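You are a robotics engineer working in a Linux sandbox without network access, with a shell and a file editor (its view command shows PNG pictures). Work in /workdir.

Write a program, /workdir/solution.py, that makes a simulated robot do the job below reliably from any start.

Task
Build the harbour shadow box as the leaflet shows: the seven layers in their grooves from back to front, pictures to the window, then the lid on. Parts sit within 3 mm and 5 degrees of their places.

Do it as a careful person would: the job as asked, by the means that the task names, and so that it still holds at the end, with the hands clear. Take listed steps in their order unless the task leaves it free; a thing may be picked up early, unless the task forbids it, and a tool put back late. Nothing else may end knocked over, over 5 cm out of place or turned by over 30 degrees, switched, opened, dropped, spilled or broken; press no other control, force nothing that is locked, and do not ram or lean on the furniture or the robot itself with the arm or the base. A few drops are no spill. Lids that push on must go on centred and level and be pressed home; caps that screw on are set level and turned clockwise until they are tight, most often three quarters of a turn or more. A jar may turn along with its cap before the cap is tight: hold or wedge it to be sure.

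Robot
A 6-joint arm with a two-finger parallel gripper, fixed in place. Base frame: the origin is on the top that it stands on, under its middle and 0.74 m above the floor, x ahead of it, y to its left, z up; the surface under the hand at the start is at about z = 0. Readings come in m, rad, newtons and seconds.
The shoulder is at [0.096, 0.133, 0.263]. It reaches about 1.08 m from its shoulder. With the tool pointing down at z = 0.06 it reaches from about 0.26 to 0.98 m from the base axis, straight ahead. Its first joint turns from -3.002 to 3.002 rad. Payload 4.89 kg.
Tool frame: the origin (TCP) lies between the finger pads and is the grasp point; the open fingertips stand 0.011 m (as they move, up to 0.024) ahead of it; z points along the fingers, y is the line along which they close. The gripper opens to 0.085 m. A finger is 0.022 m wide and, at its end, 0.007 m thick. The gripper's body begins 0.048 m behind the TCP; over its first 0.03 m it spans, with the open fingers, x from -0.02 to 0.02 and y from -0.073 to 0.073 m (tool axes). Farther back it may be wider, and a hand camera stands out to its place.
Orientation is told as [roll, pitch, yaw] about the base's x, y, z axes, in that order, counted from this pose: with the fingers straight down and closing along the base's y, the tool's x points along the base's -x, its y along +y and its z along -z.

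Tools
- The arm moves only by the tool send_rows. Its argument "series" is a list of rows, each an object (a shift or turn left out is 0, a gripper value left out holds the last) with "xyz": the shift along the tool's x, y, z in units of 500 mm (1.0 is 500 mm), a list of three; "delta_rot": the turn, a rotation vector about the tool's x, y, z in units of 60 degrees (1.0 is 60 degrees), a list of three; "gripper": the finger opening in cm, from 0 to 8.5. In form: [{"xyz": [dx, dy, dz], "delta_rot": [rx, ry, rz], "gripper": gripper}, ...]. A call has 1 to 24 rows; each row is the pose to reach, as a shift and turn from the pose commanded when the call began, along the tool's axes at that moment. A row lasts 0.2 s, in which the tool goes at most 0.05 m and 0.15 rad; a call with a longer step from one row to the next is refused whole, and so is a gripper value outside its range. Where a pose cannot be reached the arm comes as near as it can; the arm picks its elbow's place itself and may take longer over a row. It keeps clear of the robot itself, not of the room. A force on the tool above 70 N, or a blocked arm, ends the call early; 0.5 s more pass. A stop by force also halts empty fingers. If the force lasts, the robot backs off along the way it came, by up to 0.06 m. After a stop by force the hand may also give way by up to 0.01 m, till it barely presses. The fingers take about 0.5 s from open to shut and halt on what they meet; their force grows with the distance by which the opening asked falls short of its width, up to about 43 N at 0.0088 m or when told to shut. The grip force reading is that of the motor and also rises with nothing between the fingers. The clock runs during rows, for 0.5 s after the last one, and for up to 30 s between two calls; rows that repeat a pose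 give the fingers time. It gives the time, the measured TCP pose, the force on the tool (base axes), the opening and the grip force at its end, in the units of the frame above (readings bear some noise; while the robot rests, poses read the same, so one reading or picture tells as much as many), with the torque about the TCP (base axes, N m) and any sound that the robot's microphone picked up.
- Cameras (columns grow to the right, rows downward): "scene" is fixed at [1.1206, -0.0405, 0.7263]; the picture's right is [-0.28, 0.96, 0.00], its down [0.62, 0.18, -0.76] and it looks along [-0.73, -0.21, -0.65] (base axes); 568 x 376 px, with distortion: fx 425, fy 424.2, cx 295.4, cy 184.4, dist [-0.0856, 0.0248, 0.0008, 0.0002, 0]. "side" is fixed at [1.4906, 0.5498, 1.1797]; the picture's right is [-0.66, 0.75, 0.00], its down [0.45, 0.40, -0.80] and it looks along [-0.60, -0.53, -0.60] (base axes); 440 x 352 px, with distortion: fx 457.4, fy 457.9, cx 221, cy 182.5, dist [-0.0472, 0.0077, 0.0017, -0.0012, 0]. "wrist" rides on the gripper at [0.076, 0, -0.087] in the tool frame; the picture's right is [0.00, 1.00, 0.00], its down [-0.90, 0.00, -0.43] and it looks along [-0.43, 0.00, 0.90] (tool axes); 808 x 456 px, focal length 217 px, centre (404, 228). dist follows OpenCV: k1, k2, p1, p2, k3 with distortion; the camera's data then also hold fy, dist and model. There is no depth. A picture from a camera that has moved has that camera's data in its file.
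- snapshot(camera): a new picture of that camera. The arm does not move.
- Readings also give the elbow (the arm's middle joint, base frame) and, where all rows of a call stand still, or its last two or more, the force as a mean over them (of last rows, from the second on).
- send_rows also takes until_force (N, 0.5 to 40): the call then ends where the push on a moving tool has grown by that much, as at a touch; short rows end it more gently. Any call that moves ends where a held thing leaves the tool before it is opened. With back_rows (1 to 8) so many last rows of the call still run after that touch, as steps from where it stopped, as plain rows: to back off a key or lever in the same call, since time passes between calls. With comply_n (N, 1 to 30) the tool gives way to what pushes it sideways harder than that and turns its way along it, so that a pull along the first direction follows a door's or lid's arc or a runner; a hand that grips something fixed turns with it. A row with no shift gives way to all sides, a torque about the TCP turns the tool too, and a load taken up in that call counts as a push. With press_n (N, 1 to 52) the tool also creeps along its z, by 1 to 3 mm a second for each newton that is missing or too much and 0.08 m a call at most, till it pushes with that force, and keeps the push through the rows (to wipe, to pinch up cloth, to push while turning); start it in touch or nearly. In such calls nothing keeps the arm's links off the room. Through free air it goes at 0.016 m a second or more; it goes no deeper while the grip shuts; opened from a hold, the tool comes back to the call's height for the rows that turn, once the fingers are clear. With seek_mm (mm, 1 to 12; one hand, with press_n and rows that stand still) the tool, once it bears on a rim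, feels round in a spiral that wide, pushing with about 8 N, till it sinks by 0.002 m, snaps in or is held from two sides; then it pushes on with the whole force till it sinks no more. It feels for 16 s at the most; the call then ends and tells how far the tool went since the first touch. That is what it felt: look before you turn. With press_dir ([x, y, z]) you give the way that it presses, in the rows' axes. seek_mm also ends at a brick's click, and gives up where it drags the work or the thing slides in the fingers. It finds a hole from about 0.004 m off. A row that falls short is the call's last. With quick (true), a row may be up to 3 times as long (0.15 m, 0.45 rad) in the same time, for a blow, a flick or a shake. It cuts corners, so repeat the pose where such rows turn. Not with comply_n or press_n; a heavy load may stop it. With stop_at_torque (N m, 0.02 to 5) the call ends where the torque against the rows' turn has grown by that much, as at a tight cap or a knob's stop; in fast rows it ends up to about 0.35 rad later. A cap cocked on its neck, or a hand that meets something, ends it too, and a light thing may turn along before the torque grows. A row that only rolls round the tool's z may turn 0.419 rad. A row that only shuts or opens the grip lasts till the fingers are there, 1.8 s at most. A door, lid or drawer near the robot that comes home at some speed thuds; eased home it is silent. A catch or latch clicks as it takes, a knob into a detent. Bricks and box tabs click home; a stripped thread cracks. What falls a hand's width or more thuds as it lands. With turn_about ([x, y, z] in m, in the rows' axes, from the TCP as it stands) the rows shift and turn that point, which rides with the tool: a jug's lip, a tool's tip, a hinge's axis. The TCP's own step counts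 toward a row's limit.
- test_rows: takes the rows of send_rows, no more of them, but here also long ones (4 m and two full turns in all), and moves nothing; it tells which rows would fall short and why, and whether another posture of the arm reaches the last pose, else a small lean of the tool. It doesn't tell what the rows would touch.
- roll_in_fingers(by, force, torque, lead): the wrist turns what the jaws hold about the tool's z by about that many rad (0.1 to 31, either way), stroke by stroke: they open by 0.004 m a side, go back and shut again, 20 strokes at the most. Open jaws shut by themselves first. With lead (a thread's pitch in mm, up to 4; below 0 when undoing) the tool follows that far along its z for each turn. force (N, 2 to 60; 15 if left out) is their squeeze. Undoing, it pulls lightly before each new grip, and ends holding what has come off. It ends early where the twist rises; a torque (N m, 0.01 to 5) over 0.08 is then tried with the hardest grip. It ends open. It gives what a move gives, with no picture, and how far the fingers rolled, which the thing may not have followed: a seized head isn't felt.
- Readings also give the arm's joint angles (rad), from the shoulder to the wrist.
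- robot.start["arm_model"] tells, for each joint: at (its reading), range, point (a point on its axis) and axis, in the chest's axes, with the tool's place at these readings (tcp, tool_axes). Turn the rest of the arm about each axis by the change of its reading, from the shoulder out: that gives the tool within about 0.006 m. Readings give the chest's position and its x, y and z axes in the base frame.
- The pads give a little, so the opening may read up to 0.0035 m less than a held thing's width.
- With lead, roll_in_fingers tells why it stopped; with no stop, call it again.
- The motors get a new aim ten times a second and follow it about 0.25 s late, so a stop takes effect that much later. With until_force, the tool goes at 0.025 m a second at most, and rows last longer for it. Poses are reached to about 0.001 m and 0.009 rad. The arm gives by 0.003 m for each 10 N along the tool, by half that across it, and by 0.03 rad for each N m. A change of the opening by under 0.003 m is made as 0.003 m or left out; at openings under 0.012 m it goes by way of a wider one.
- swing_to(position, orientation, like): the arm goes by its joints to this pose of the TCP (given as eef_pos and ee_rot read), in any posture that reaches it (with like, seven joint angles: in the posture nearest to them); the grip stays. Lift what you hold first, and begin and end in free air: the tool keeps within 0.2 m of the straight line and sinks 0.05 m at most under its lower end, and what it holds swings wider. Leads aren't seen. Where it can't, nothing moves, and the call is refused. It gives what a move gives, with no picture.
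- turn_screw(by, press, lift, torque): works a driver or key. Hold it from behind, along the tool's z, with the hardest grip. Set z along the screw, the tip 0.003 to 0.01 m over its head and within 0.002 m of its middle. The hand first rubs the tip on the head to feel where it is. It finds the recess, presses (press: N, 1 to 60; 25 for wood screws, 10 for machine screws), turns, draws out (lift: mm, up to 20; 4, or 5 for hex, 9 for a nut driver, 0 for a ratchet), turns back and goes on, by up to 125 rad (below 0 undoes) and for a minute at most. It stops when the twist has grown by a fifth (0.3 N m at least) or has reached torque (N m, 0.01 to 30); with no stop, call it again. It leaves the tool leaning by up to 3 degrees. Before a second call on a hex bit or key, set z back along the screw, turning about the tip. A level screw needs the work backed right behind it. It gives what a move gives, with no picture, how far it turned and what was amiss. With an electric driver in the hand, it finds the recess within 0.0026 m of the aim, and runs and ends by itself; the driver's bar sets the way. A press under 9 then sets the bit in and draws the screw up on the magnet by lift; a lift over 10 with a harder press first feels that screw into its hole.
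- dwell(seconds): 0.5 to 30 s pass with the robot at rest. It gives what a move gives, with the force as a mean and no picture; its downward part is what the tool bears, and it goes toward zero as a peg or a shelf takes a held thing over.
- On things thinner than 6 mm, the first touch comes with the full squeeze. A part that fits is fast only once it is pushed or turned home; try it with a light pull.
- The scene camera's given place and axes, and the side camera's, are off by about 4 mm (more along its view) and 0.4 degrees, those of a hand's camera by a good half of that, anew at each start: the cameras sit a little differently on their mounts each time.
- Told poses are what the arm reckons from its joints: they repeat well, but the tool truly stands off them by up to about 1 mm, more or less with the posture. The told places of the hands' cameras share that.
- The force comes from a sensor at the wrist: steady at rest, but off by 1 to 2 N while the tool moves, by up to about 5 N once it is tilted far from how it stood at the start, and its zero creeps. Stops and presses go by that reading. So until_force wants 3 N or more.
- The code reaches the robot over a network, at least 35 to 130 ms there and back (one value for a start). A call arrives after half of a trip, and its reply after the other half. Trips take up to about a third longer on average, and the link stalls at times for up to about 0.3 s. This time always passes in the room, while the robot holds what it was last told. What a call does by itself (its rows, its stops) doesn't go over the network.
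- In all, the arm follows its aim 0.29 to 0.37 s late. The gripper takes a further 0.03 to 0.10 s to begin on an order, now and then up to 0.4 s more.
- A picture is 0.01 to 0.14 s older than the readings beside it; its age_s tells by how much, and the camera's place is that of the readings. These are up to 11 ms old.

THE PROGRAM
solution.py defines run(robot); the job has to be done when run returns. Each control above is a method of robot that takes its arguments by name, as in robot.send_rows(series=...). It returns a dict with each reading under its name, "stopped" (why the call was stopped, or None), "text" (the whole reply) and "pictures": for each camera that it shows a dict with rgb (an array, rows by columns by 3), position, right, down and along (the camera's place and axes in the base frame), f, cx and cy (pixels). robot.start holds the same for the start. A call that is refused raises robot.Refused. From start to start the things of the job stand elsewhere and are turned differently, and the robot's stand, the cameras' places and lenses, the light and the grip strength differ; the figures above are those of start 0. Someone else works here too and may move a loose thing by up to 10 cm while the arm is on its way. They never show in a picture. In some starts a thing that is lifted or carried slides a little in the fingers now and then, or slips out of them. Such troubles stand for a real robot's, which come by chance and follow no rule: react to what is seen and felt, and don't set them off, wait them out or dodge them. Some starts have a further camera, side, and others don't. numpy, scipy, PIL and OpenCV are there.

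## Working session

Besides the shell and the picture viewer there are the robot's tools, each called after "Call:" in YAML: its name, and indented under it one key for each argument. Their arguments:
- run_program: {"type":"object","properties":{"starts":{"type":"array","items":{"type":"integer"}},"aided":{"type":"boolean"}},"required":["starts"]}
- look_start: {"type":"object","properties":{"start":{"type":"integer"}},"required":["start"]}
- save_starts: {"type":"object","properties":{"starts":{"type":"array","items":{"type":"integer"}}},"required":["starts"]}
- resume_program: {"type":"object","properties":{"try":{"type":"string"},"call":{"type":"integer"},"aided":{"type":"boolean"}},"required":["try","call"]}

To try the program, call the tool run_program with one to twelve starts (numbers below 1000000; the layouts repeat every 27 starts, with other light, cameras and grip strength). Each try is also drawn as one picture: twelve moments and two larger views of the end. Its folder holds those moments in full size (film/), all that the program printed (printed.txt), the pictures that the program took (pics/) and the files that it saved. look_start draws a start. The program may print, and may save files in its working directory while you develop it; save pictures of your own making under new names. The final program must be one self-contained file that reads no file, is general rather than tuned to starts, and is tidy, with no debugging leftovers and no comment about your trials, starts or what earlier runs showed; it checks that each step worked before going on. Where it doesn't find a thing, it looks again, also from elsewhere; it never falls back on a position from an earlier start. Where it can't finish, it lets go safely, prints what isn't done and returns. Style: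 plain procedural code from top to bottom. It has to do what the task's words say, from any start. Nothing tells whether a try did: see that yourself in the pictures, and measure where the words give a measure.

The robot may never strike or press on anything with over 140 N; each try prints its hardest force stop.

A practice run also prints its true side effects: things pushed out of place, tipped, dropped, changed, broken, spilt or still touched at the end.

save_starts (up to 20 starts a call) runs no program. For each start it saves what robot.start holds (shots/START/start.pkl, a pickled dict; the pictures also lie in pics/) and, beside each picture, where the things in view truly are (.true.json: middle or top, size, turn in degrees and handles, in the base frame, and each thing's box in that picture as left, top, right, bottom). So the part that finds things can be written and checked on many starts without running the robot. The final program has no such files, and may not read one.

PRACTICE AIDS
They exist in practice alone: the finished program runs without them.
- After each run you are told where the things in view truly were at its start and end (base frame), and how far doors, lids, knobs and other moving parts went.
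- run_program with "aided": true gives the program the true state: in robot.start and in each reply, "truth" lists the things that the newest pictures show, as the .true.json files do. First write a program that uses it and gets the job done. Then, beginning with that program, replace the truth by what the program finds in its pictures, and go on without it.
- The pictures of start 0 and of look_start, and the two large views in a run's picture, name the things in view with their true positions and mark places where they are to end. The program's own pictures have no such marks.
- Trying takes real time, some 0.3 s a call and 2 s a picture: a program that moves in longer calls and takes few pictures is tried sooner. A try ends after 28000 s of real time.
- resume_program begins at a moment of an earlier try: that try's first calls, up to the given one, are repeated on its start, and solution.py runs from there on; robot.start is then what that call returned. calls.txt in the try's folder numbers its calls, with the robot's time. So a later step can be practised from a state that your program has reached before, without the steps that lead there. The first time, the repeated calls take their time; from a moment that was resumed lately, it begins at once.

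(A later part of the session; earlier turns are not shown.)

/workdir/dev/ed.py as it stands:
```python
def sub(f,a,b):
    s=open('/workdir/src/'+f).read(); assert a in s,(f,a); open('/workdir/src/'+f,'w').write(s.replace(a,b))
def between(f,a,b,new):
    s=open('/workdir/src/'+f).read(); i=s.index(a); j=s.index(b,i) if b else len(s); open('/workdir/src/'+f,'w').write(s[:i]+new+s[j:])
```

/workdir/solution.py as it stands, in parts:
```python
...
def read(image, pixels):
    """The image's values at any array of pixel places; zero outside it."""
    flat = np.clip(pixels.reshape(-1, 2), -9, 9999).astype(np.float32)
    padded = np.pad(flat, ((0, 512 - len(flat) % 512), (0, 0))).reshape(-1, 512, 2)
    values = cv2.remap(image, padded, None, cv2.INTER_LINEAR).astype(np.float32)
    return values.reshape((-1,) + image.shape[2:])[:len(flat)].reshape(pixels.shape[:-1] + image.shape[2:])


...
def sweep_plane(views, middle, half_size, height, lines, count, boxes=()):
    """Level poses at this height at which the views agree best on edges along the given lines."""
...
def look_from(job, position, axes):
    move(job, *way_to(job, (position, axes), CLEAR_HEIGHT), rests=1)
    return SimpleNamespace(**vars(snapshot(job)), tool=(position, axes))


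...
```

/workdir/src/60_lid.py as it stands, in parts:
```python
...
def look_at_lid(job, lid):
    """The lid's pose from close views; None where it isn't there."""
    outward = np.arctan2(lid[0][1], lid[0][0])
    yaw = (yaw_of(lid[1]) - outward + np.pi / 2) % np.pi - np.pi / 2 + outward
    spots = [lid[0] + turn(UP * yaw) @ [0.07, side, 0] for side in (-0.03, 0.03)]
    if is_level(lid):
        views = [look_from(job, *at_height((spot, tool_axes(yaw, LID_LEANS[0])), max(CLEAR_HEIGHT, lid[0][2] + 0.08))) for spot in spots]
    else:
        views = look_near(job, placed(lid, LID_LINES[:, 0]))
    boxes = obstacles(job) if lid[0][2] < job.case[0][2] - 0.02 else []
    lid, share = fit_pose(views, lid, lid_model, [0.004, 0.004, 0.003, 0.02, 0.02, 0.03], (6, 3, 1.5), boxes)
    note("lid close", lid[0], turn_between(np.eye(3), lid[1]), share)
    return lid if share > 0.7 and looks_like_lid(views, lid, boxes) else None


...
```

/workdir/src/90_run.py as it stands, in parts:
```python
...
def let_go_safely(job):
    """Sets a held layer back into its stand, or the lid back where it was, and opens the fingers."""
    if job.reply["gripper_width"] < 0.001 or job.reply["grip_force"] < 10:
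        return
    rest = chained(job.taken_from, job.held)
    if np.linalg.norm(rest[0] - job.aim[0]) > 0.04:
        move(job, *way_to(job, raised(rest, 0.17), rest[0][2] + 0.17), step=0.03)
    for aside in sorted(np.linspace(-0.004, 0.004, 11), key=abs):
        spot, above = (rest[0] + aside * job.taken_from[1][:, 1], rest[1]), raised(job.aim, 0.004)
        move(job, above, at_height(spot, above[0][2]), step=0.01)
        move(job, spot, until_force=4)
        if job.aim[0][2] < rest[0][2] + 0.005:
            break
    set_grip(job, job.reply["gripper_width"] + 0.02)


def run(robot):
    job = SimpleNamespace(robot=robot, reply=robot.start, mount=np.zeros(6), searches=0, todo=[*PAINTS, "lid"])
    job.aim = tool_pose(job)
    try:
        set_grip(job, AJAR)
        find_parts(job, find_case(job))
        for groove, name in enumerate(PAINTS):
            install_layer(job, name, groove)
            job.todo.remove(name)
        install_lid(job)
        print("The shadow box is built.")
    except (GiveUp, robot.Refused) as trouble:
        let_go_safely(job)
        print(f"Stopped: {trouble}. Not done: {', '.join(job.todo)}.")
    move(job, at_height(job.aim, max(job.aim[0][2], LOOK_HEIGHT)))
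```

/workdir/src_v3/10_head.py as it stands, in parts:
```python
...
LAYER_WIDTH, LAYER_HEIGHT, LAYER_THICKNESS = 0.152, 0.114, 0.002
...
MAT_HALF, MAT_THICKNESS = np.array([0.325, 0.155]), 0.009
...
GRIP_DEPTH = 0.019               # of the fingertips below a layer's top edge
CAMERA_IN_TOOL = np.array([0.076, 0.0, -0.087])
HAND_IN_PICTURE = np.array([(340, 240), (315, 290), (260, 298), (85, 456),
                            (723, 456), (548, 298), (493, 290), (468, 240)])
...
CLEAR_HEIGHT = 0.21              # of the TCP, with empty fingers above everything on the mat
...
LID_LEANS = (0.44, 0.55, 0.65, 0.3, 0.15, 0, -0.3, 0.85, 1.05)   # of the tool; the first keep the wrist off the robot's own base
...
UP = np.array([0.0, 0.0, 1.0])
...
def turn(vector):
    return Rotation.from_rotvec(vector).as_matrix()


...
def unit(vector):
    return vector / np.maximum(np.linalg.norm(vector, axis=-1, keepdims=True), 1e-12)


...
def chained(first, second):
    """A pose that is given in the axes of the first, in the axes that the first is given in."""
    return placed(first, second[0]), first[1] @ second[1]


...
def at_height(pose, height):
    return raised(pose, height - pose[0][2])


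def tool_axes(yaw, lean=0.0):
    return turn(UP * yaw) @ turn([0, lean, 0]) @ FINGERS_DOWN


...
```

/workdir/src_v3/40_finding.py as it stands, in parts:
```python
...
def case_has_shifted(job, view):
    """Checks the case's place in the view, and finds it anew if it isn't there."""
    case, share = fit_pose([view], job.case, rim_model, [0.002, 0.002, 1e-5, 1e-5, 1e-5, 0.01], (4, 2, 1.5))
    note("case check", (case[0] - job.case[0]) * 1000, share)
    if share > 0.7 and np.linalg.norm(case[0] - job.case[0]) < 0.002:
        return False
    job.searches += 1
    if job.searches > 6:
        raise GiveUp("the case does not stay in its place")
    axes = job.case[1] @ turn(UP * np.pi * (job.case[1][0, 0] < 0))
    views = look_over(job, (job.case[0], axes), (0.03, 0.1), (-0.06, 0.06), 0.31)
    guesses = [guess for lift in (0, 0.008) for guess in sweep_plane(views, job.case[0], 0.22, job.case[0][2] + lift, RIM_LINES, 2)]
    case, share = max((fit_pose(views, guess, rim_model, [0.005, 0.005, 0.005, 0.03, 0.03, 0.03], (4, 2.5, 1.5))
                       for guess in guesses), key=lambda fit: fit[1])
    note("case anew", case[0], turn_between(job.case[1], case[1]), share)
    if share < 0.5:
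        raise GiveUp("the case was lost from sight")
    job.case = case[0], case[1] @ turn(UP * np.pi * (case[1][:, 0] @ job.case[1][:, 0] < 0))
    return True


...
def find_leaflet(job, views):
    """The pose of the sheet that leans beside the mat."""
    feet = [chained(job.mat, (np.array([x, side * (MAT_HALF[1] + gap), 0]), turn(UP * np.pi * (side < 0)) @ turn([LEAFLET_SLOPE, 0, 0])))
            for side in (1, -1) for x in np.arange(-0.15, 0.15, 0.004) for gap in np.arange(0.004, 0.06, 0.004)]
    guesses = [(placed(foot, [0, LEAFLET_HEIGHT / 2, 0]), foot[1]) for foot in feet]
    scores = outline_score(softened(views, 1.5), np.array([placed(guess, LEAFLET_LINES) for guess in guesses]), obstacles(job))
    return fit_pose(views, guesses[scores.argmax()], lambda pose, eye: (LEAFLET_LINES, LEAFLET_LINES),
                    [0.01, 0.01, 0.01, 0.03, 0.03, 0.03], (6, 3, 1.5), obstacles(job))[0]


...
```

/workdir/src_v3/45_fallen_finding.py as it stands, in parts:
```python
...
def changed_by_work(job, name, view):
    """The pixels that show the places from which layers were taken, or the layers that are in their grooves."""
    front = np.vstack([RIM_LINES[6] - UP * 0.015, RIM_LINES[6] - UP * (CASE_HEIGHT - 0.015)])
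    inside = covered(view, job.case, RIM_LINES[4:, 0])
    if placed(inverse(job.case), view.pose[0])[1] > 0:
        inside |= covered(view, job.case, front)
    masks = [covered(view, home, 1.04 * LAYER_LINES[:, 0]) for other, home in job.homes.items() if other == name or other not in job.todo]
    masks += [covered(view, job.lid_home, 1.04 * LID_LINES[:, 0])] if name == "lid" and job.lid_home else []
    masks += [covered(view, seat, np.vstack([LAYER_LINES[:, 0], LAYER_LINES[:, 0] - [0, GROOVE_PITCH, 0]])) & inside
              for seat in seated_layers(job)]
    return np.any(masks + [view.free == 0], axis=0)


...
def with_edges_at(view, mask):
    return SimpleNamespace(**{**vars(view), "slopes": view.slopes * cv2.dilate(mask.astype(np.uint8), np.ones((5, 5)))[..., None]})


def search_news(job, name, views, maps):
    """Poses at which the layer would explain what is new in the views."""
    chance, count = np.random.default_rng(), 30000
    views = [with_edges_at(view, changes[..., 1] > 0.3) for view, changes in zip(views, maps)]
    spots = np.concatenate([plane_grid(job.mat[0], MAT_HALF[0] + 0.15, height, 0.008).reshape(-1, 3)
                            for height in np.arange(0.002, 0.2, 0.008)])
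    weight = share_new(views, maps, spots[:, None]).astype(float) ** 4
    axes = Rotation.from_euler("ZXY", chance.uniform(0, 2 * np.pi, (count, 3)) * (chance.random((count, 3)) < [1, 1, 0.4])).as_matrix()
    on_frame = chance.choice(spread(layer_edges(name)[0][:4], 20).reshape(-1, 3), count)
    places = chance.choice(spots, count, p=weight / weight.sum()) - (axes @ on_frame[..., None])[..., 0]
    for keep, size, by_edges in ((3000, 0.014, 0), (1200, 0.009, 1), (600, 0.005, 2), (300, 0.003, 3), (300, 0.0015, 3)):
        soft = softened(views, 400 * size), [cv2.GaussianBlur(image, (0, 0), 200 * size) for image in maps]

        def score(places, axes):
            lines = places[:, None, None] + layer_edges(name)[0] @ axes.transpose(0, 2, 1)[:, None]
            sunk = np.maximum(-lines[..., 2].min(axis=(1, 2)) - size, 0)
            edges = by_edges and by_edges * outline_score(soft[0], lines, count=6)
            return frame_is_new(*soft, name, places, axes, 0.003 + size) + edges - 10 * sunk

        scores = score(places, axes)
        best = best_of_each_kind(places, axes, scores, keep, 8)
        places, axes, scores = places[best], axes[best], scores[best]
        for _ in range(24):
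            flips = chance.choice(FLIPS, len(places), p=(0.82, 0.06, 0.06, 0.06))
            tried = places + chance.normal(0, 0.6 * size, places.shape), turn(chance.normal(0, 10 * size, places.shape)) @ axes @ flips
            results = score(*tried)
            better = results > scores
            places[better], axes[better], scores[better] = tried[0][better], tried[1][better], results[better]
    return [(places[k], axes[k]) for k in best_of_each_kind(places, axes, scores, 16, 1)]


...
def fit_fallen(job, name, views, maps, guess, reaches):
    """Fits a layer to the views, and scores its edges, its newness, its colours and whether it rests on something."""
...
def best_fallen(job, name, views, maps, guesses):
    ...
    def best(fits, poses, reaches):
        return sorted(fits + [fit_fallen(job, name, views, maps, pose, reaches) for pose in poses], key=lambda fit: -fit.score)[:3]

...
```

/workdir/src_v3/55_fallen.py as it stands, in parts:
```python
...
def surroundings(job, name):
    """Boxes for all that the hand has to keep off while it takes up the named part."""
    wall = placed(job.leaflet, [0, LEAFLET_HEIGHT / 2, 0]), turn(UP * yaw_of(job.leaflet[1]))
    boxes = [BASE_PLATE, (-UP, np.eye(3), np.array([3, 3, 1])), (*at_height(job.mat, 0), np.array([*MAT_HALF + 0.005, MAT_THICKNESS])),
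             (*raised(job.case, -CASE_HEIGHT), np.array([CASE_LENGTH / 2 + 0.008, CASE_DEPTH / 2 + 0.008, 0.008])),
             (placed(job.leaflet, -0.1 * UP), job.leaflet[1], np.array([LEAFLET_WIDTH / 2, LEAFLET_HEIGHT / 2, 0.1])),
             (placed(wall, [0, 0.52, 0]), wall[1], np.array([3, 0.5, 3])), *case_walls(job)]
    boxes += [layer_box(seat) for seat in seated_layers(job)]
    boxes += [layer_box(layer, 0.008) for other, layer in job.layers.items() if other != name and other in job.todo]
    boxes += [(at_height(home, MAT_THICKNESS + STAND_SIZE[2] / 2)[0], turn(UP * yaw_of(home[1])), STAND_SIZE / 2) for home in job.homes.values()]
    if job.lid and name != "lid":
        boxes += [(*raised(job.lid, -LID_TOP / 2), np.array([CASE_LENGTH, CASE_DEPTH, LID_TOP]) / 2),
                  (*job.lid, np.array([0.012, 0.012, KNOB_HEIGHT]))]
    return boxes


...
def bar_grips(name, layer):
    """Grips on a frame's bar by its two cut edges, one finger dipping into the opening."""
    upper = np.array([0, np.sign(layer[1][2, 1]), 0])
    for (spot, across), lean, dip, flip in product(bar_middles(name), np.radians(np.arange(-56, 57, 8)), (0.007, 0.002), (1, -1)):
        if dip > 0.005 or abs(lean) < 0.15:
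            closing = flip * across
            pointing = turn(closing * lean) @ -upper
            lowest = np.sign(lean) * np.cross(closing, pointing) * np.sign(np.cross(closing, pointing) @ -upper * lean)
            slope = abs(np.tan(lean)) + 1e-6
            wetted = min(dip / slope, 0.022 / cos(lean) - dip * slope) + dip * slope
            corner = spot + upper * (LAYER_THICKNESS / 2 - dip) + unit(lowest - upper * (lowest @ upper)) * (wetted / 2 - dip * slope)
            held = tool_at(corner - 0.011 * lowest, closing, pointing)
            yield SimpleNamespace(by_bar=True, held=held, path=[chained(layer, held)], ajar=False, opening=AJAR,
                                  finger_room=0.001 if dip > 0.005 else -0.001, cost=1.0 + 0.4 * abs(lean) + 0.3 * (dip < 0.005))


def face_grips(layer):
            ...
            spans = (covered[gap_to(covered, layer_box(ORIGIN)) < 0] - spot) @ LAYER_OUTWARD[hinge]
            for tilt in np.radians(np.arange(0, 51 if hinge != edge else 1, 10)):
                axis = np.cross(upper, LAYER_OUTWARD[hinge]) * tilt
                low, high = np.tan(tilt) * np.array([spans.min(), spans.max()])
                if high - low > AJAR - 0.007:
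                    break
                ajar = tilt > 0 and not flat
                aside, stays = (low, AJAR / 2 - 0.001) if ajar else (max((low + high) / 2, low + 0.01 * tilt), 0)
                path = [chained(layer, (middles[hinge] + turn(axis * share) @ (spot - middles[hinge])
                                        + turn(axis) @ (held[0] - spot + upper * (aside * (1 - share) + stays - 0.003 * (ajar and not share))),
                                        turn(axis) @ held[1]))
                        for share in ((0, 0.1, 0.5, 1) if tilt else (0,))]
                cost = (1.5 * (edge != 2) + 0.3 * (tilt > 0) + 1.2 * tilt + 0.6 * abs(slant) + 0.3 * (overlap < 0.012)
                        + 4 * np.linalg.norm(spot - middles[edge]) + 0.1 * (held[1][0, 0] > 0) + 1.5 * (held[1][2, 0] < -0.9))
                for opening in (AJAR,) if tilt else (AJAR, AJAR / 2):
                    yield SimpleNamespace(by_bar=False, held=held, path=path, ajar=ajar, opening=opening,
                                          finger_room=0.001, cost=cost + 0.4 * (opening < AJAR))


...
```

```bash
cd /workdir; python3 - <<'E'
exec(open('dev/ed.py').read())
sub('10_head.py',"CAMERA_IN_TOOL = np.array([0.076, 0.0, -0.087])\n","")
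sub('40_finding.py',"    guesses = [guess for lift in (0, 0.008) for guess in sweep_plane(","    guesses = [guess for lift in (0, 0.008)\n               for guess in sweep_plane(")
sub('40_finding.py',"(MAT_HALF[1] + gap), 0]), turn(UP * np.pi * (side < 0))","(MAT_HALF[1] + gap), 0]),\n                              turn(UP * np.pi * (side < 0))")
sub('45_fallen_finding.py',"LAYER_LINES[:, 0]) for other, home in job.homes.items()","LAYER_LINES[:, 0])\n             for other, home in job.homes.items()")
sub('45_fallen_finding.py','''    return SimpleNamespace(**{**vars(view), "slopes": view.slopes * cv2.dilate(mask.astype(np.uint8), np.ones((5, 5)))[..., None]})''','''    widened = cv2.dilate(mask.astype(np.uint8), np.ones((5, 5)))
    return SimpleNamespace(**{**vars(view), "slopes": view.slopes * widened[..., None]})''')
sub('45_fallen_finding.py','''    axes = Rotation.from_euler("ZXY", chance.uniform(0, 2 * np.pi, (count, 3)) * (chance.random((count, 3)) < [1, 1, 0.4])).as_matrix()''','''    angles = chance.uniform(0, 2 * np.pi, (count, 3)) * (chance.random((count, 3)) < [1, 1, 0.4])
    axes = Rotation.from_euler("ZXY", angles).as_matrix()''')
sub('45_fallen_finding.py',".astype(float) ** 4\n",".astype(float) ** 4 + 1e-15\n")
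sub('45_fallen_finding.py',"tried = places + chance.normal(0, 0.6 * size, places.shape), turn(chance.normal(0, 10 * size, places.shape)) @ axes @ flips","tried = (places + chance.normal(0, 0.6 * size, places.shape),\n                     turn(chance.normal(0, 10 * size, places.shape)) @ axes @ flips)")
sub('45_fallen_finding.py',"        return sorted(fits + [fit_fallen(job, name, views, maps, pose, reaches) for pose in poses], key=lambda fit: -fit.score)[:3]","        fresh = [fit_fallen(job, name, views, maps, pose, reaches) for pose in poses]\n        return sorted(fits + fresh, key=lambda fit: -fit.score)[:3]")
sub('55_fallen.py',"np.array([3, 3, 1])), (*at_height(job.mat, 0)","np.array([3, 3, 1])),\n             (*at_height(job.mat, 0)")
sub('55_fallen.py',"STAND_SIZE / 2) for home in","STAND_SIZE / 2)\n              for home in")
sub('55_fallen.py',"            corner = spot + upper * (LAYER_THICKNESS / 2 - dip) + unit(lowest - upper * (lowest @ upper)) * (wetted / 2 - dip * slope)","            along_bar = unit(lowest - upper * (lowest @ upper))\n            corner = spot + upper * (LAYER_THICKNESS / 2 - dip) + along_bar * (wetted / 2 - dip * slope)")
between('55_fallen.py',"                path = [chained(layer, (middles[hinge]","                cost = (1.5",'''                path = []
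                for share in (0, 0.1, 0.5, 1) if tilt else (0,):
                    edge_spot = middles[hinge] + turn(axis * share) @ (spot - middles[hinge])
                    offset = held[0] - spot + upper * (aside * (1 - share) + stays - 0.003 * (ajar and not share))
                    path.append(chained(layer, (edge_spot + turn(axis) @ offset, turn(axis) @ held[1])))
''')
sub('60_lid.py',"        views = [look_from(job, *at_height((spot, tool_axes(yaw, LID_LEANS[0])), max(CLEAR_HEIGHT, lid[0][2] + 0.08))) for spot in spots]","        height = max(CLEAR_HEIGHT, lid[0][2] + 0.08)\n        views = [look_from(job, *at_height((spot, tool_axes(yaw, LID_LEANS[0])), height)) for spot in spots]")
sub('90_run.py',"except (GiveUp, robot.Refused) as","except (GiveUp, robot.Refused, ValueError) as")
sub('90_run.py','"""Sets a held layer back into its stand, or the lid back where it was, and opens the fingers."""','"""Sets a held layer back into its stand, feeling for the slot, or the lid back where it was, and opens the fingers."""')
E
echo 'CAMERA_IN_TOOL = np.array([0.076, 0.0, -0.087])' >> dev/off.py
python3 dev/final.py; python3 -m py_compile solution.py; rm -rf __pycache__; python3 dev/t34.py 041_start55; grep -n '#' solution.py | cut -c1-170; md5sum solution.py
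```

```text
unused arg rim_model pose
unused arg rim_model eye
unused arg find_leaflet pose
unused arg find_leaflet eye
unused arg calibrate_scene pose
unread attrs set()
1576 lines; longest 130 over 130: 0
041_start55/fallen_69 sun 180 was [-0. -0.  1.] [1. 1.] now [-0.  0.  0.] [1. 1.] 31s
    RECOVER grip 0 0 4 3.409 [3.11 9.89] [-0.07  0.    0.02] [1. 0. 0.] [ 0.65  0.01 -0.76] -1.572 0.95
    opening 0.024 [ 0. -8. 35.] 2.22879695892334
17:# The layers in the leaflet's order, each with its paint as a share of the case's wood (R, G, B).
27:# The straight edges of each layer's opening that have room for a finger beside them: both ends (along the width, up), in mm.
43:SEATED_TOP = -0.008              # a seated layer's top edge, from the rim
44:LID_TOP, LID_PLUG = 0.012, 0.006  # from the lid's underside
50:FINGERTIPS = 0.024               # ahead of the TCP with the fingers nearly shut
51:GRIP_DEPTH = 0.019               # of the fingertips below a layer's top edge
54:# The hand with its fingers ajar, in the tool's axes: points on the fingers, and balls (x, y, z, radius) for the rest.
63:BASE_PLATE = (np.array([0.0, 0.0, 0.086]), np.eye(3), np.array([0.152, 0.217, 0.018]))   # the robot's own
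65:CLEAR_HEIGHT = 0.21              # of the TCP, with empty fingers above everything on the mat
67:TURNING_HEIGHT = 0.26            # of a held layer's middle, at which it can be turned any way
68:ELBOW_LIMIT = -0.06              # its least x
69:ENTRY_SWING = 0.26               # a layer's yaw as it dips into the opening
71:LID_LEANS = (0.44, 0.55, 0.65, 0.3, 0.15, 0, -0.3, 0.85, 1.05)   # of the tool; the first keep the wrist off the robot's own base
72:LID_OPENING = 0.045              # of the fingers round the knob
86:# ---------------------------------------------------------------- geometry
173:LAYER_LINES = rectangle(LAYER_WIDTH, LAYER_HEIGHT)[:, :, [0, 2, 1]]      # bottom, side, top, side
184:# ---------------------------------------------------------------- pictures
438:# ---------------------------------------------------------------- the arm
538:# ---------------------------------------------------------------- finding the things
950:# ---------------------------------------------------------------- the layers
1112:# ---------------------------------------------------------------- layers that have fallen
1412:# ---------------------------------------------------------------- the lid
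1544:# ---------------------------------------------------------------- the job
590173b31c9b74174e18032d833a4745  solution.py
```

Call:
run_program:
  starts: [133,134,135,136,137,138,139,140,141,142,143,144]

```text
start 133: the program ran to its end; ended at 297 s after 189 calls; force stops 0; side effects: none; picture: runs/047_start133/film.png
truly, at the start (base frame, m): sun layer middle [0.255, -0.426, 0.066], turned -180.0 degrees; cloud layer middle [0.705, -0.261, 0.066], turned -180.0 degrees; cliff layer middle [0.705, -0.421, 0.066], turned -180.0 degrees; boat layer middle [0.255, -0.301, 0.066], turned -180.0 degrees; whale layer middle [0.705, -0.181, 0.066], turned 180.0 degrees; surf layer middle [0.255, -0.364, 0.066], turned -180.0 degrees; kelp layer middle [0.705, -0.341, 0.066], turned -180.0 degrees; shadow box lid middle [0.255, -0.2, 0.027], turned -180.0 degrees; shadow box case middle [0.48, -0.255, 0.078], turned -180.0 degrees
truly, at the end (base frame, m): sun layer middle [0.48, -0.294, 0.082], turned 180.0 degrees; cloud layer middle [0.48, -0.281, 0.082], turned -180.0 degrees; cliff layer middle [0.48, -0.268, 0.082], turned -180.0 degrees; boat layer middle [0.48, -0.255, 0.082], turned 180.0 degrees; whale layer middle [0.48, -0.242, 0.082], turned -180.0 degrees; surf layer middle [0.48, -0.229, 0.082], turned -180.0 degrees; kelp layer middle [0.48, -0.216, 0.082], turned -180.0 degrees; shadow box lid middle [0.481, -0.254, 0.159], turned 180.0 degrees; shadow box case middle [0.48, -0.255, 0.078], turned 180.0 degrees; shadow box project board middle [0.48, -0.295, 0.013], turned 180.0 degrees; shadow box leaflet middle [0.535, -0.569, 0.133], turned 179.0 degrees
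The shadow box is built.

start 134: the program ran to its end; ended at 326 s after 216 calls; force stops 0; side effects: none; picture: runs/047_start134/film.png
truly, at the start (base frame, m): sun layer middle [0.254, -0.426, 0.066], turned -180.0 degrees; cloud layer middle [0.704, -0.261, 0.066], turned -180.0 degrees; cliff layer middle [0.704, -0.421, 0.066], turned -180.0 degrees; boat layer middle [0.254, -0.301, 0.066], turned -180.0 degrees; whale layer middle [0.704, -0.181, 0.066], turned 180.0 degrees; surf layer middle [0.254, -0.364, 0.066], turned -180.0 degrees; kelp layer middle [0.704, -0.341, 0.066], turned -180.0 degrees; shadow box lid middle [0.254, -0.2, 0.027], turned -180.0 degrees
truly, at the end (base frame, m): sun layer middle [0.479, -0.294, 0.082], turned 180.0 degrees; cloud layer middle [0.479, -0.281, 0.082], turned 180.0 degrees; cliff layer middle [0.479, -0.268, 0.082], turned -180.0 degrees; boat layer middle [0.479, -0.255, 0.082], turned -180.0 degrees; whale layer middle [0.479, -0.242, 0.082], turned -180.0 degrees; surf layer middle [0.479, -0.229, 0.082], turned 180.0 degrees; kelp layer middle [0.479, -0.216, 0.082], turned -180.0 degrees; shadow box lid middle [0.479, -0.255, 0.159], turned 180.0 degrees; shadow box case middle [0.479, -0.255, 0.078], turned 180.0 degrees; shadow box project board middle [0.479, -0.295, 0.013], turned 180.0 degrees; shadow box leaflet middle [0.462, -0.571, 0.133], turned -179.0 degrees
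The shadow box is built.

start 135: the program ran to its end; ended at 306 s after 189 calls; force stops 0; side effects: none; picture: runs/047_start135/film.png
truly, at the start (base frame, m): sun layer middle [0.255, -0.426, 0.066], turned -180.0 degrees; cloud layer middle [0.705, -0.261, 0.066], turned -180.0 degrees; cliff layer middle [0.705, -0.421, 0.066], turned -180.0 degrees; boat layer middle [0.255, -0.301, 0.066], turned -180.0 degrees; whale layer middle [0.705, -0.181, 0.066], turned 180.0 degrees; surf layer middle [0.255, -0.364, 0.066], turned -180.0 degrees; kelp layer middle [0.705, -0.341, 0.066], turned -180.0 degrees; shadow box lid middle [0.255, -0.2, 0.027], turned -180.0 degrees; shadow box case middle [0.48, -0.255, 0.078], turned -180.0 degrees; shadow box project board middle [0.48, -0.295, 0.013], turned -180.0 degrees
truly, at the end (base frame, m): sun layer middle [0.48, -0.294, 0.082], turned -180.0 degrees; cloud layer middle [0.48, -0.281, 0.082], turned 180.0 degrees; cliff layer middle [0.48, -0.268, 0.082], turned 180.0 degrees; boat layer middle [0.479, -0.255, 0.082], turned -180.0 degrees; whale layer middle [0.48, -0.242, 0.082], turned -180.0 degrees; surf layer middle [0.48, -0.229, 0.082], turned 180.0 degrees; kelp layer middle [0.48, -0.216, 0.082], turned 180.0 degrees; shadow box lid middle [0.48, -0.255, 0.159], turned 180.0 degrees; shadow box case middle [0.48, -0.255, 0.078], turned -180.0 degrees; shadow box project board middle [0.48, -0.295, 0.013], turned 180.0 degrees; shadow box leaflet middle [0.528, -0.571, 0.133], turned 179.0 degrees
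The shadow box is built.

start 136: the program ran to its end; ended at 284 s after 189 calls; force stops 0; side effects: none; picture: runs/047_start136/film.png
truly, at the start (base frame, m): sun layer middle [0.254, -0.426, 0.066], turned -180.0 degrees; cloud layer middle [0.704, -0.261, 0.066], turned -180.0 degrees; cliff layer middle [0.704, -0.421, 0.066], turned -180.0 degrees; boat layer middle [0.254, -0.301, 0.066], turned -180.0 degrees; whale layer middle [0.704, -0.181, 0.066], turned -180.0 degrees; surf layer middle [0.254, -0.364, 0.066], turned -180.0 degrees; kelp layer middle [0.704, -0.341, 0.066], turned -180.0 degrees; shadow box lid middle [0.254, -0.2, 0.027], turned -180.0 degrees
truly, at the end (base frame, m): sun layer middle [0.479, -0.294, 0.082], turned -180.0 degrees; cloud layer middle [0.48, -0.28, 0.082], turned -180.0 degrees; cliff layer middle [0.48, -0.267, 0.082], turned -180.0 degrees; boat layer middle [0.479, -0.254, 0.082], turned -180.0 degrees; whale layer middle [0.479, -0.241, 0.082], turned -180.0 degrees; surf layer middle [0.479, -0.228, 0.082], turned -180.0 degrees; kelp layer middle [0.479, -0.216, 0.082], turned -180.0 degrees; shadow box lid middle [0.48, -0.255, 0.159], turned 180.0 degrees; shadow box case middle [0.479, -0.255, 0.078], turned -180.0 degrees; shadow box project board middle [0.479, -0.295, 0.013], turned -180.0 degrees; shadow box leaflet middle [0.461, -0.565, 0.133], turned -180.0 degrees
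The shadow box is built.

start 137: the program ran to its end; ended at 303 s after 190 calls; force stops 0; side effects: none; picture: runs/047_start137/film.png
truly, at the start (base frame, m): sun layer middle [0.204, -0.376, 0.066], turned -180.0 degrees; cloud layer middle [0.654, -0.211, 0.066], turned -180.0 degrees; cliff layer middle [0.654, -0.371, 0.066], turned -180.0 degrees; boat layer middle [0.204, -0.251, 0.066], turned -180.0 degrees; whale layer middle [0.654, -0.131, 0.066], turned -180.0 degrees; surf layer middle [0.204, -0.314, 0.066], turned -180.0 degrees; kelp layer middle [0.654, -0.291, 0.066], turned -180.0 degrees; shadow box lid middle [0.204, -0.15, 0.027], turned -180.0 degrees; shadow box case middle [0.429, -0.205, 0.078], turned -180.0 degrees; shadow box project board middle [0.429, -0.245, 0.013], turned -180.0 degrees
truly, at the end (base frame, m): sun layer middle [0.43, -0.244, 0.082], turned -180.0 degrees; cloud layer middle [0.429, -0.231, 0.082], turned -180.0 degrees; cliff layer middle [0.429, -0.218, 0.082], turned -180.0 degrees; boat layer middle [0.429, -0.205, 0.082], turned 180.0 degrees; whale layer middle [0.429, -0.192, 0.082], turned -180.0 degrees; surf layer middle [0.43, -0.179, 0.082], turned 180.0 degrees; kelp layer middle [0.429, -0.166, 0.082], turned -180.0 degrees; shadow box lid middle [0.43, -0.205, 0.159], turned 180.0 degrees; shadow box case middle [0.429, -0.205, 0.078], turned -180.0 degrees; shadow box project board middle [0.429, -0.245, 0.013], turned -180.0 degrees; shadow box leaflet middle [0.445, -0.527, 0.133], turned 180.0 degrees
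The shadow box is built.

start 138: the program ran to its end; ended at 328 s after 209 calls; force stops 0; side effects: none; picture: runs/047_start138/film.png
truly, at the start (base frame, m): sun layer middle [0.254, -0.426, 0.066], turned -180.0 degrees; cloud layer middle [0.704, -0.261, 0.066], turned -180.0 degrees; cliff layer middle [0.704, -0.421, 0.066], turned -180.0 degrees; boat layer middle [0.254, -0.301, 0.066], turned -180.0 degrees; whale layer middle [0.704, -0.181, 0.066], turned -180.0 degrees; surf layer middle [0.254, -0.364, 0.066], turned -180.0 degrees; kelp layer middle [0.704, -0.341, 0.066], turned -180.0 degrees; shadow box lid middle [0.254, -0.2, 0.027], turned -180.0 degrees
truly, at the end (base frame, m): sun layer middle [0.48, -0.294, 0.082], turned -180.0 degrees; cloud layer middle [0.48, -0.28, 0.082], turned -180.0 degrees; cliff layer middle [0.479, -0.268, 0.082], turned 180.0 degrees; boat layer middle [0.479, -0.255, 0.082], turned 180.0 degrees; whale layer middle [0.479, -0.241, 0.082], turned -180.0 degrees; surf layer middle [0.48, -0.228, 0.082], turned -180.0 degrees; kelp layer middle [0.479, -0.216, 0.082], turned -180.0 degrees; shadow box lid middle [0.479, -0.254, 0.159], turned -180.0 degrees; shadow box case middle [0.479, -0.255, 0.078], turned -180.0 degrees; shadow box project board middle [0.479, -0.295, 0.013], turned -180.0 degrees; shadow box leaflet middle [0.474, -0.566, 0.133], turned 179.0 degrees
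The shadow box is built.

start 139: the program ran to its end; ended at 277 s after 189 calls; force stops 0; side effects: none; picture: runs/047_start139/film.png
truly, at the start (base frame, m): sun layer middle [0.255, -0.426, 0.066], turned -180.0 degrees; cloud layer middle [0.705, -0.261, 0.066], turned -180.0 degrees; cliff layer middle [0.705, -0.421, 0.066], turned -180.0 degrees; boat layer middle [0.255, -0.301, 0.066], turned -180.0 degrees; whale layer middle [0.705, -0.181, 0.066], turned 180.0 degrees; surf layer middle [0.255, -0.364, 0.066], turned -180.0 degrees; kelp layer middle [0.705, -0.341, 0.066], turned -180.0 degrees; shadow box lid middle [0.255, -0.2, 0.027], turned -180.0 degrees; shadow box case middle [0.48, -0.255, 0.078], turned -180.0 degrees; shadow box project board middle [0.48, -0.295, 0.013], turned -180.0 degrees; shadow box leaflet middle [0.447, -0.577, 0.133], turned -180.0 degrees
truly, at the end (base frame, m): sun layer middle [0.48, -0.294, 0.082], turned 180.0 degrees; cloud layer middle [0.48, -0.281, 0.082], turned -180.0 degrees; cliff layer middle [0.48, -0.268, 0.082], turned 180.0 degrees; boat layer middle [0.48, -0.255, 0.082], turned 180.0 degrees; whale layer middle [0.48, -0.243, 0.082], turned 180.0 degrees; surf layer middle [0.48, -0.229, 0.082], turned -180.0 degrees; kelp layer middle [0.48, -0.216, 0.082], turned -180.0 degrees; shadow box lid middle [0.48, -0.254, 0.159], turned 180.0 degrees; shadow box case middle [0.48, -0.255, 0.078], turned 180.0 degrees; shadow box project board middle [0.48, -0.295, 0.013], turned 180.0 degrees; shadow box leaflet middle [0.447, -0.577, 0.133], turned -180.0 degrees
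The shadow box is built.

start 140: the program ran to its end; ended at 303 s after 199 calls; force stops 0; side effects: none; picture: runs/047_start140/film.png
truly, at the start (base frame, m): sun layer middle [0.204, -0.376, 0.066], turned -180.0 degrees; cloud layer middle [0.654, -0.211, 0.066], turned -180.0 degrees; cliff layer middle [0.654, -0.371, 0.066], turned -180.0 degrees; boat layer middle [0.204, -0.251, 0.066], turned -180.0 degrees; whale layer middle [0.654, -0.131, 0.066], turned -180.0 degrees; surf layer middle [0.204, -0.314, 0.066], turned -180.0 degrees; kelp layer middle [0.654, -0.291, 0.066], turned -180.0 degrees; shadow box lid middle [0.204, -0.15, 0.027], turned -180.0 degrees; shadow box case middle [0.429, -0.205, 0.078], turned -180.0 degrees
truly, at the end (base frame, m): sun layer middle [0.43, -0.244, 0.082], turned -180.0 degrees; cloud layer middle [0.429, -0.231, 0.082], turned 180.0 degrees; cliff layer middle [0.429, -0.218, 0.082], turned -180.0 degrees; boat layer middle [0.429, -0.205, 0.082], turned -180.0 degrees; whale layer middle [0.43, -0.192, 0.082], turned -180.0 degrees; surf layer middle [0.429, -0.179, 0.082], turned -180.0 degrees; kelp layer middle [0.429, -0.165, 0.082], turned -180.0 degrees; shadow box lid middle [0.43, -0.205, 0.159], turned -180.0 degrees; shadow box case middle [0.429, -0.205, 0.078], turned -180.0 degrees; shadow box project board middle [0.429, -0.245, 0.013], turned -180.0 degrees; shadow box leaflet middle [0.424, -0.519, 0.133], turned 178.0 degrees
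The shadow box is built.

start 141: the program ran to its end; ended at 476 s after 283 calls; force stops 0; side effects: none; picture: runs/047_start141/film.png
truly, at the start (base frame, m): sun layer middle [0.204, -0.376, 0.066], turned -180.0 degrees; cloud layer middle [0.654, -0.211, 0.066], turned -180.0 degrees; cliff layer middle [0.654, -0.371, 0.066], turned -180.0 degrees; boat layer middle [0.204, -0.251, 0.066], turned -180.0 degrees; whale layer middle [0.654, -0.131, 0.066], turned -180.0 degrees; surf layer middle [0.204, -0.314, 0.066], turned -180.0 degrees; kelp layer middle [0.654, -0.291, 0.066], turned -180.0 degrees; shadow box lid middle [0.204, -0.15, 0.027], turned -180.0 degrees; shadow box case middle [0.429, -0.205, 0.078], turned -180.0 degrees; shadow box project board middle [0.429, -0.245, 0.013], turned -180.0 degrees
truly, at the end (base frame, m): sun layer middle [0.429, -0.243, 0.082], turned -180.0 degrees; cloud layer middle [0.43, -0.23, 0.082], turned -180.0 degrees; cliff layer middle [0.43, -0.218, 0.082], turned -180.0 degrees; boat layer middle [0.43, -0.205, 0.082], turned -180.0 degrees; whale layer middle [0.43, -0.191, 0.082], turned -180.0 degrees; surf layer middle [0.429, -0.178, 0.082], turned -180.0 degrees; kelp layer middle [0.429, -0.165, 0.082], turned -180.0 degrees; shadow box lid middle [0.43, -0.204, 0.159], turned -180.0 degrees; shadow box case middle [0.429, -0.205, 0.078], turned -180.0 degrees; shadow box project board middle [0.429, -0.245, 0.013], turned -180.0 degrees; shadow box leaflet middle [0.476, -0.514, 0.133], turned -179.0 degrees
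The shadow box is built.

start 142: the program ran to its end; ended at 294 s after 189 calls; force stops 0; side effects: none; picture: runs/047_start142/film.png
truly, at the start (base frame, m): sun layer middle [0.254, -0.426, 0.066], turned -180.0 degrees; cloud layer middle [0.704, -0.261, 0.066], turned -180.0 degrees; cliff layer middle [0.704, -0.421, 0.066], turned -180.0 degrees; boat layer middle [0.254, -0.301, 0.066], turned -180.0 degrees; whale layer middle [0.704, -0.181, 0.066], turned -180.0 degrees; surf layer middle [0.254, -0.364, 0.066], turned -180.0 degrees; kelp layer middle [0.704, -0.341, 0.066], turned -180.0 degrees; shadow box lid middle [0.254, -0.2, 0.027], turned -180.0 degrees; shadow box case middle [0.479, -0.255, 0.078], turned -180.0 degrees; shadow box project board middle [0.479, -0.295, 0.013], turned -180.0 degrees
truly, at the end (base frame, m): sun layer middle [0.479, -0.294, 0.082], turned -180.0 degrees; cloud layer middle [0.48, -0.281, 0.082], turned -180.0 degrees; cliff layer middle [0.479, -0.268, 0.082], turned -180.0 degrees; boat layer middle [0.48, -0.255, 0.082], turned -180.0 degrees; whale layer middle [0.479, -0.242, 0.082], turned -180.0 degrees; surf layer middle [0.479, -0.229, 0.082], turned -180.0 degrees; kelp layer middle [0.479, -0.216, 0.082], turned -180.0 degrees; shadow box lid middle [0.48, -0.255, 0.159], turned 180.0 degrees; shadow box case middle [0.479, -0.255, 0.078], turned -180.0 degrees; shadow box project board middle [0.479, -0.295, 0.013], turned -180.0 degrees; shadow box leaflet middle [0.485, -0.571, 0.133], turned 178.0 degrees
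The shadow box is built.

start 143: the program ran to its end; ended at 303 s after 198 calls; force stops 0; side effects: none; picture: runs/047_start143/film.png
truly, at the start (base frame, m): sun layer middle [0.254, -0.426, 0.066], turned -180.0 degrees; cloud layer middle [0.704, -0.261, 0.066], turned -180.0 degrees; cliff layer middle [0.704, -0.421, 0.066], turned -180.0 degrees; boat layer middle [0.254, -0.301, 0.066], turned -180.0 degrees; whale layer middle [0.704, -0.181, 0.066], turned -180.0 degrees; surf layer middle [0.254, -0.364, 0.066], turned -180.0 degrees; kelp layer middle [0.704, -0.341, 0.066], turned -180.0 degrees; shadow box lid middle [0.254, -0.2, 0.027], turned -180.0 degrees; shadow box case middle [0.479, -0.255, 0.078], turned -180.0 degrees; shadow box project board middle [0.479, -0.295, 0.013], turned -180.0 degrees
truly, at the end (base frame, m): sun layer middle [0.48, -0.293, 0.082], turned 180.0 degrees; cloud layer middle [0.48, -0.281, 0.082], turned -180.0 degrees; cliff layer middle [0.479, -0.268, 0.082], turned 180.0 degrees; boat layer middle [0.479, -0.255, 0.082], turned -180.0 degrees; whale layer middle [0.48, -0.242, 0.082], turned -180.0 degrees; surf layer middle [0.48, -0.229, 0.082], turned -180.0 degrees; kelp layer middle [0.479, -0.216, 0.082], turned -180.0 degrees; shadow box lid middle [0.479, -0.254, 0.159], turned -180.0 degrees; shadow box case middle [0.479, -0.255, 0.078], turned -180.0 degrees; shadow box project board middle [0.479, -0.295, 0.013], turned -180.0 degrees; shadow box leaflet middle [0.528, -0.564, 0.133], turned -179.0 degrees
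The shadow box is built.

start 144: the program ran to its end; ended at 297 s after 189 calls; force stops 0; side effects: none; picture: runs/047_start144/film.png
truly, at the start (base frame, m): sun layer middle [0.254, -0.426, 0.066], turned -180.0 degrees; cloud layer middle [0.704, -0.261, 0.066], turned -180.0 degrees; cliff layer middle [0.704, -0.421, 0.066], turned -180.0 degrees; boat layer middle [0.254, -0.301, 0.066], turned -180.0 degrees; whale layer middle [0.704, -0.181, 0.066], turned -180.0 degrees; surf layer middle [0.254, -0.364, 0.066], turned -180.0 degrees; kelp layer middle [0.704, -0.341, 0.066], turned -180.0 degrees; shadow box lid middle [0.254, -0.2, 0.027], turned -180.0 degrees; shadow box leaflet middle [0.465, -0.569, 0.133], turned -178.0 degrees; shadow box case middle [0.479, -0.255, 0.078], turned -180.0 degrees; shadow box project board middle [0.479, -0.295, 0.013], turned -180.0 degrees
truly, at the end (base frame, m): sun layer middle [0.48, -0.294, 0.082], turned 180.0 degrees; cloud layer middle [0.48, -0.281, 0.082], turned 180.0 degrees; cliff layer middle [0.48, -0.268, 0.082], turned -180.0 degrees; boat layer middle [0.479, -0.255, 0.082], turned -180.0 degrees; whale layer middle [0.479, -0.242, 0.082], turned -180.0 degrees; surf layer middle [0.479, -0.229, 0.082], turned -180.0 degrees; kelp layer middle [0.48, -0.215, 0.082], turned -180.0 degrees; shadow box lid middle [0.48, -0.255, 0.159], turned -180.0 degrees; shadow box case middle [0.479, -0.255, 0.078], turned -180.0 degrees; shadow box project board middle [0.479, -0.295, 0.013], turned -180.0 degrees; shadow box leaflet middle [0.465, -0.569, 0.133], turned -178.0 degrees
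The shadow box is built.
```

```bash
cd /workdir; md5sum solution.py runs/047_start133/solution.py; for d in runs/047_*; do echo $d $(wc -l < $d/calls.txt) $(grep -ci 'left the tool\|thud' $d/calls.txt) $(grep -c test_rows $d/calls.txt); done; sed -n 60,64p runs/047_start141/calls.txt; cat runs/047_start141/printed.txt
```

```text
590173b31c9b74174e18032d833a4745  solution.py
590173b31c9b74174e18032d833a4745  runs/047_start133/solution.py
runs/047_start133 189 0 1
runs/047_start134 216 0 1
runs/047_start135 189 0 1
runs/047_start136 189 0 1
runs/047_start137 190 0 2
runs/047_start138 209 0 1
runs/047_start139 189 0 1
runs/047_start140 199 0 2
runs/047_start141 283 0 6
runs/047_start142 189 0 1
runs/047_start143 198 0 1
runs/047_start144 189 0 1
60 91.8 s snapshot
61 93.6 s send_rows
62 95.5 s send_rows
63 97.0 s send_rows
64 98.1 s send_rows
The shadow box is built.
```

View /workdir/runs/047_start141/film.png

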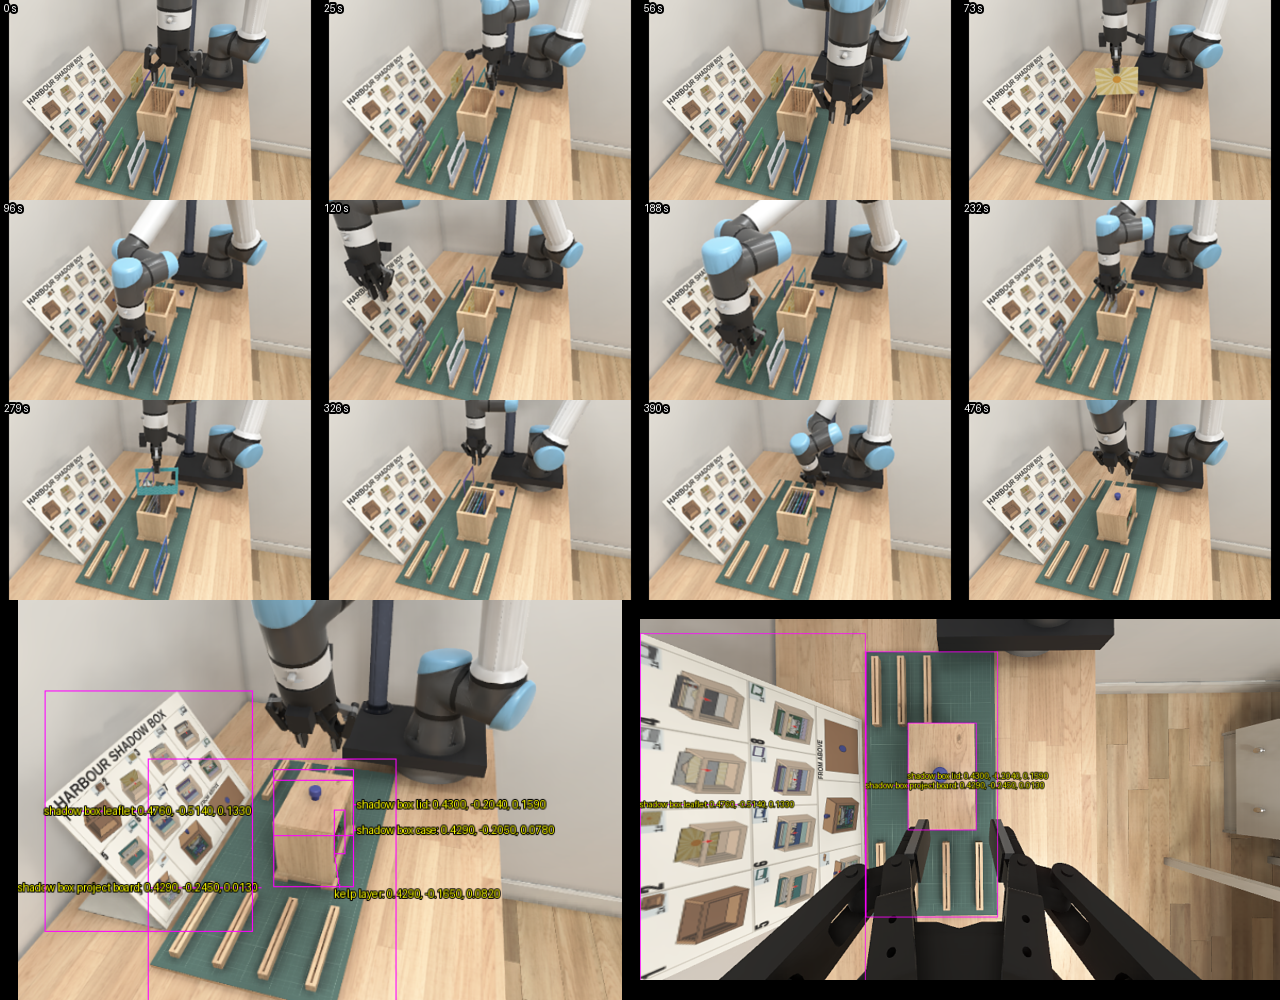

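```bash
cd /workdir && md5sum solution.py && wc -l solution.py && ls && ls -d */ | head -50 && python3 -m pyflakes solution.py 2>/dev/null | head
```

```text
590173b31c9b74174e18032d833a4745  solution.py
1576 solution.py
dev
pics
runs
shots
solution.py
src
src_v1
src_v2
src_v3
start0
v
dev/
pics/
runs/
shots/
src/
src_v1/
src_v2/
src_v3/
start0/
v/
```

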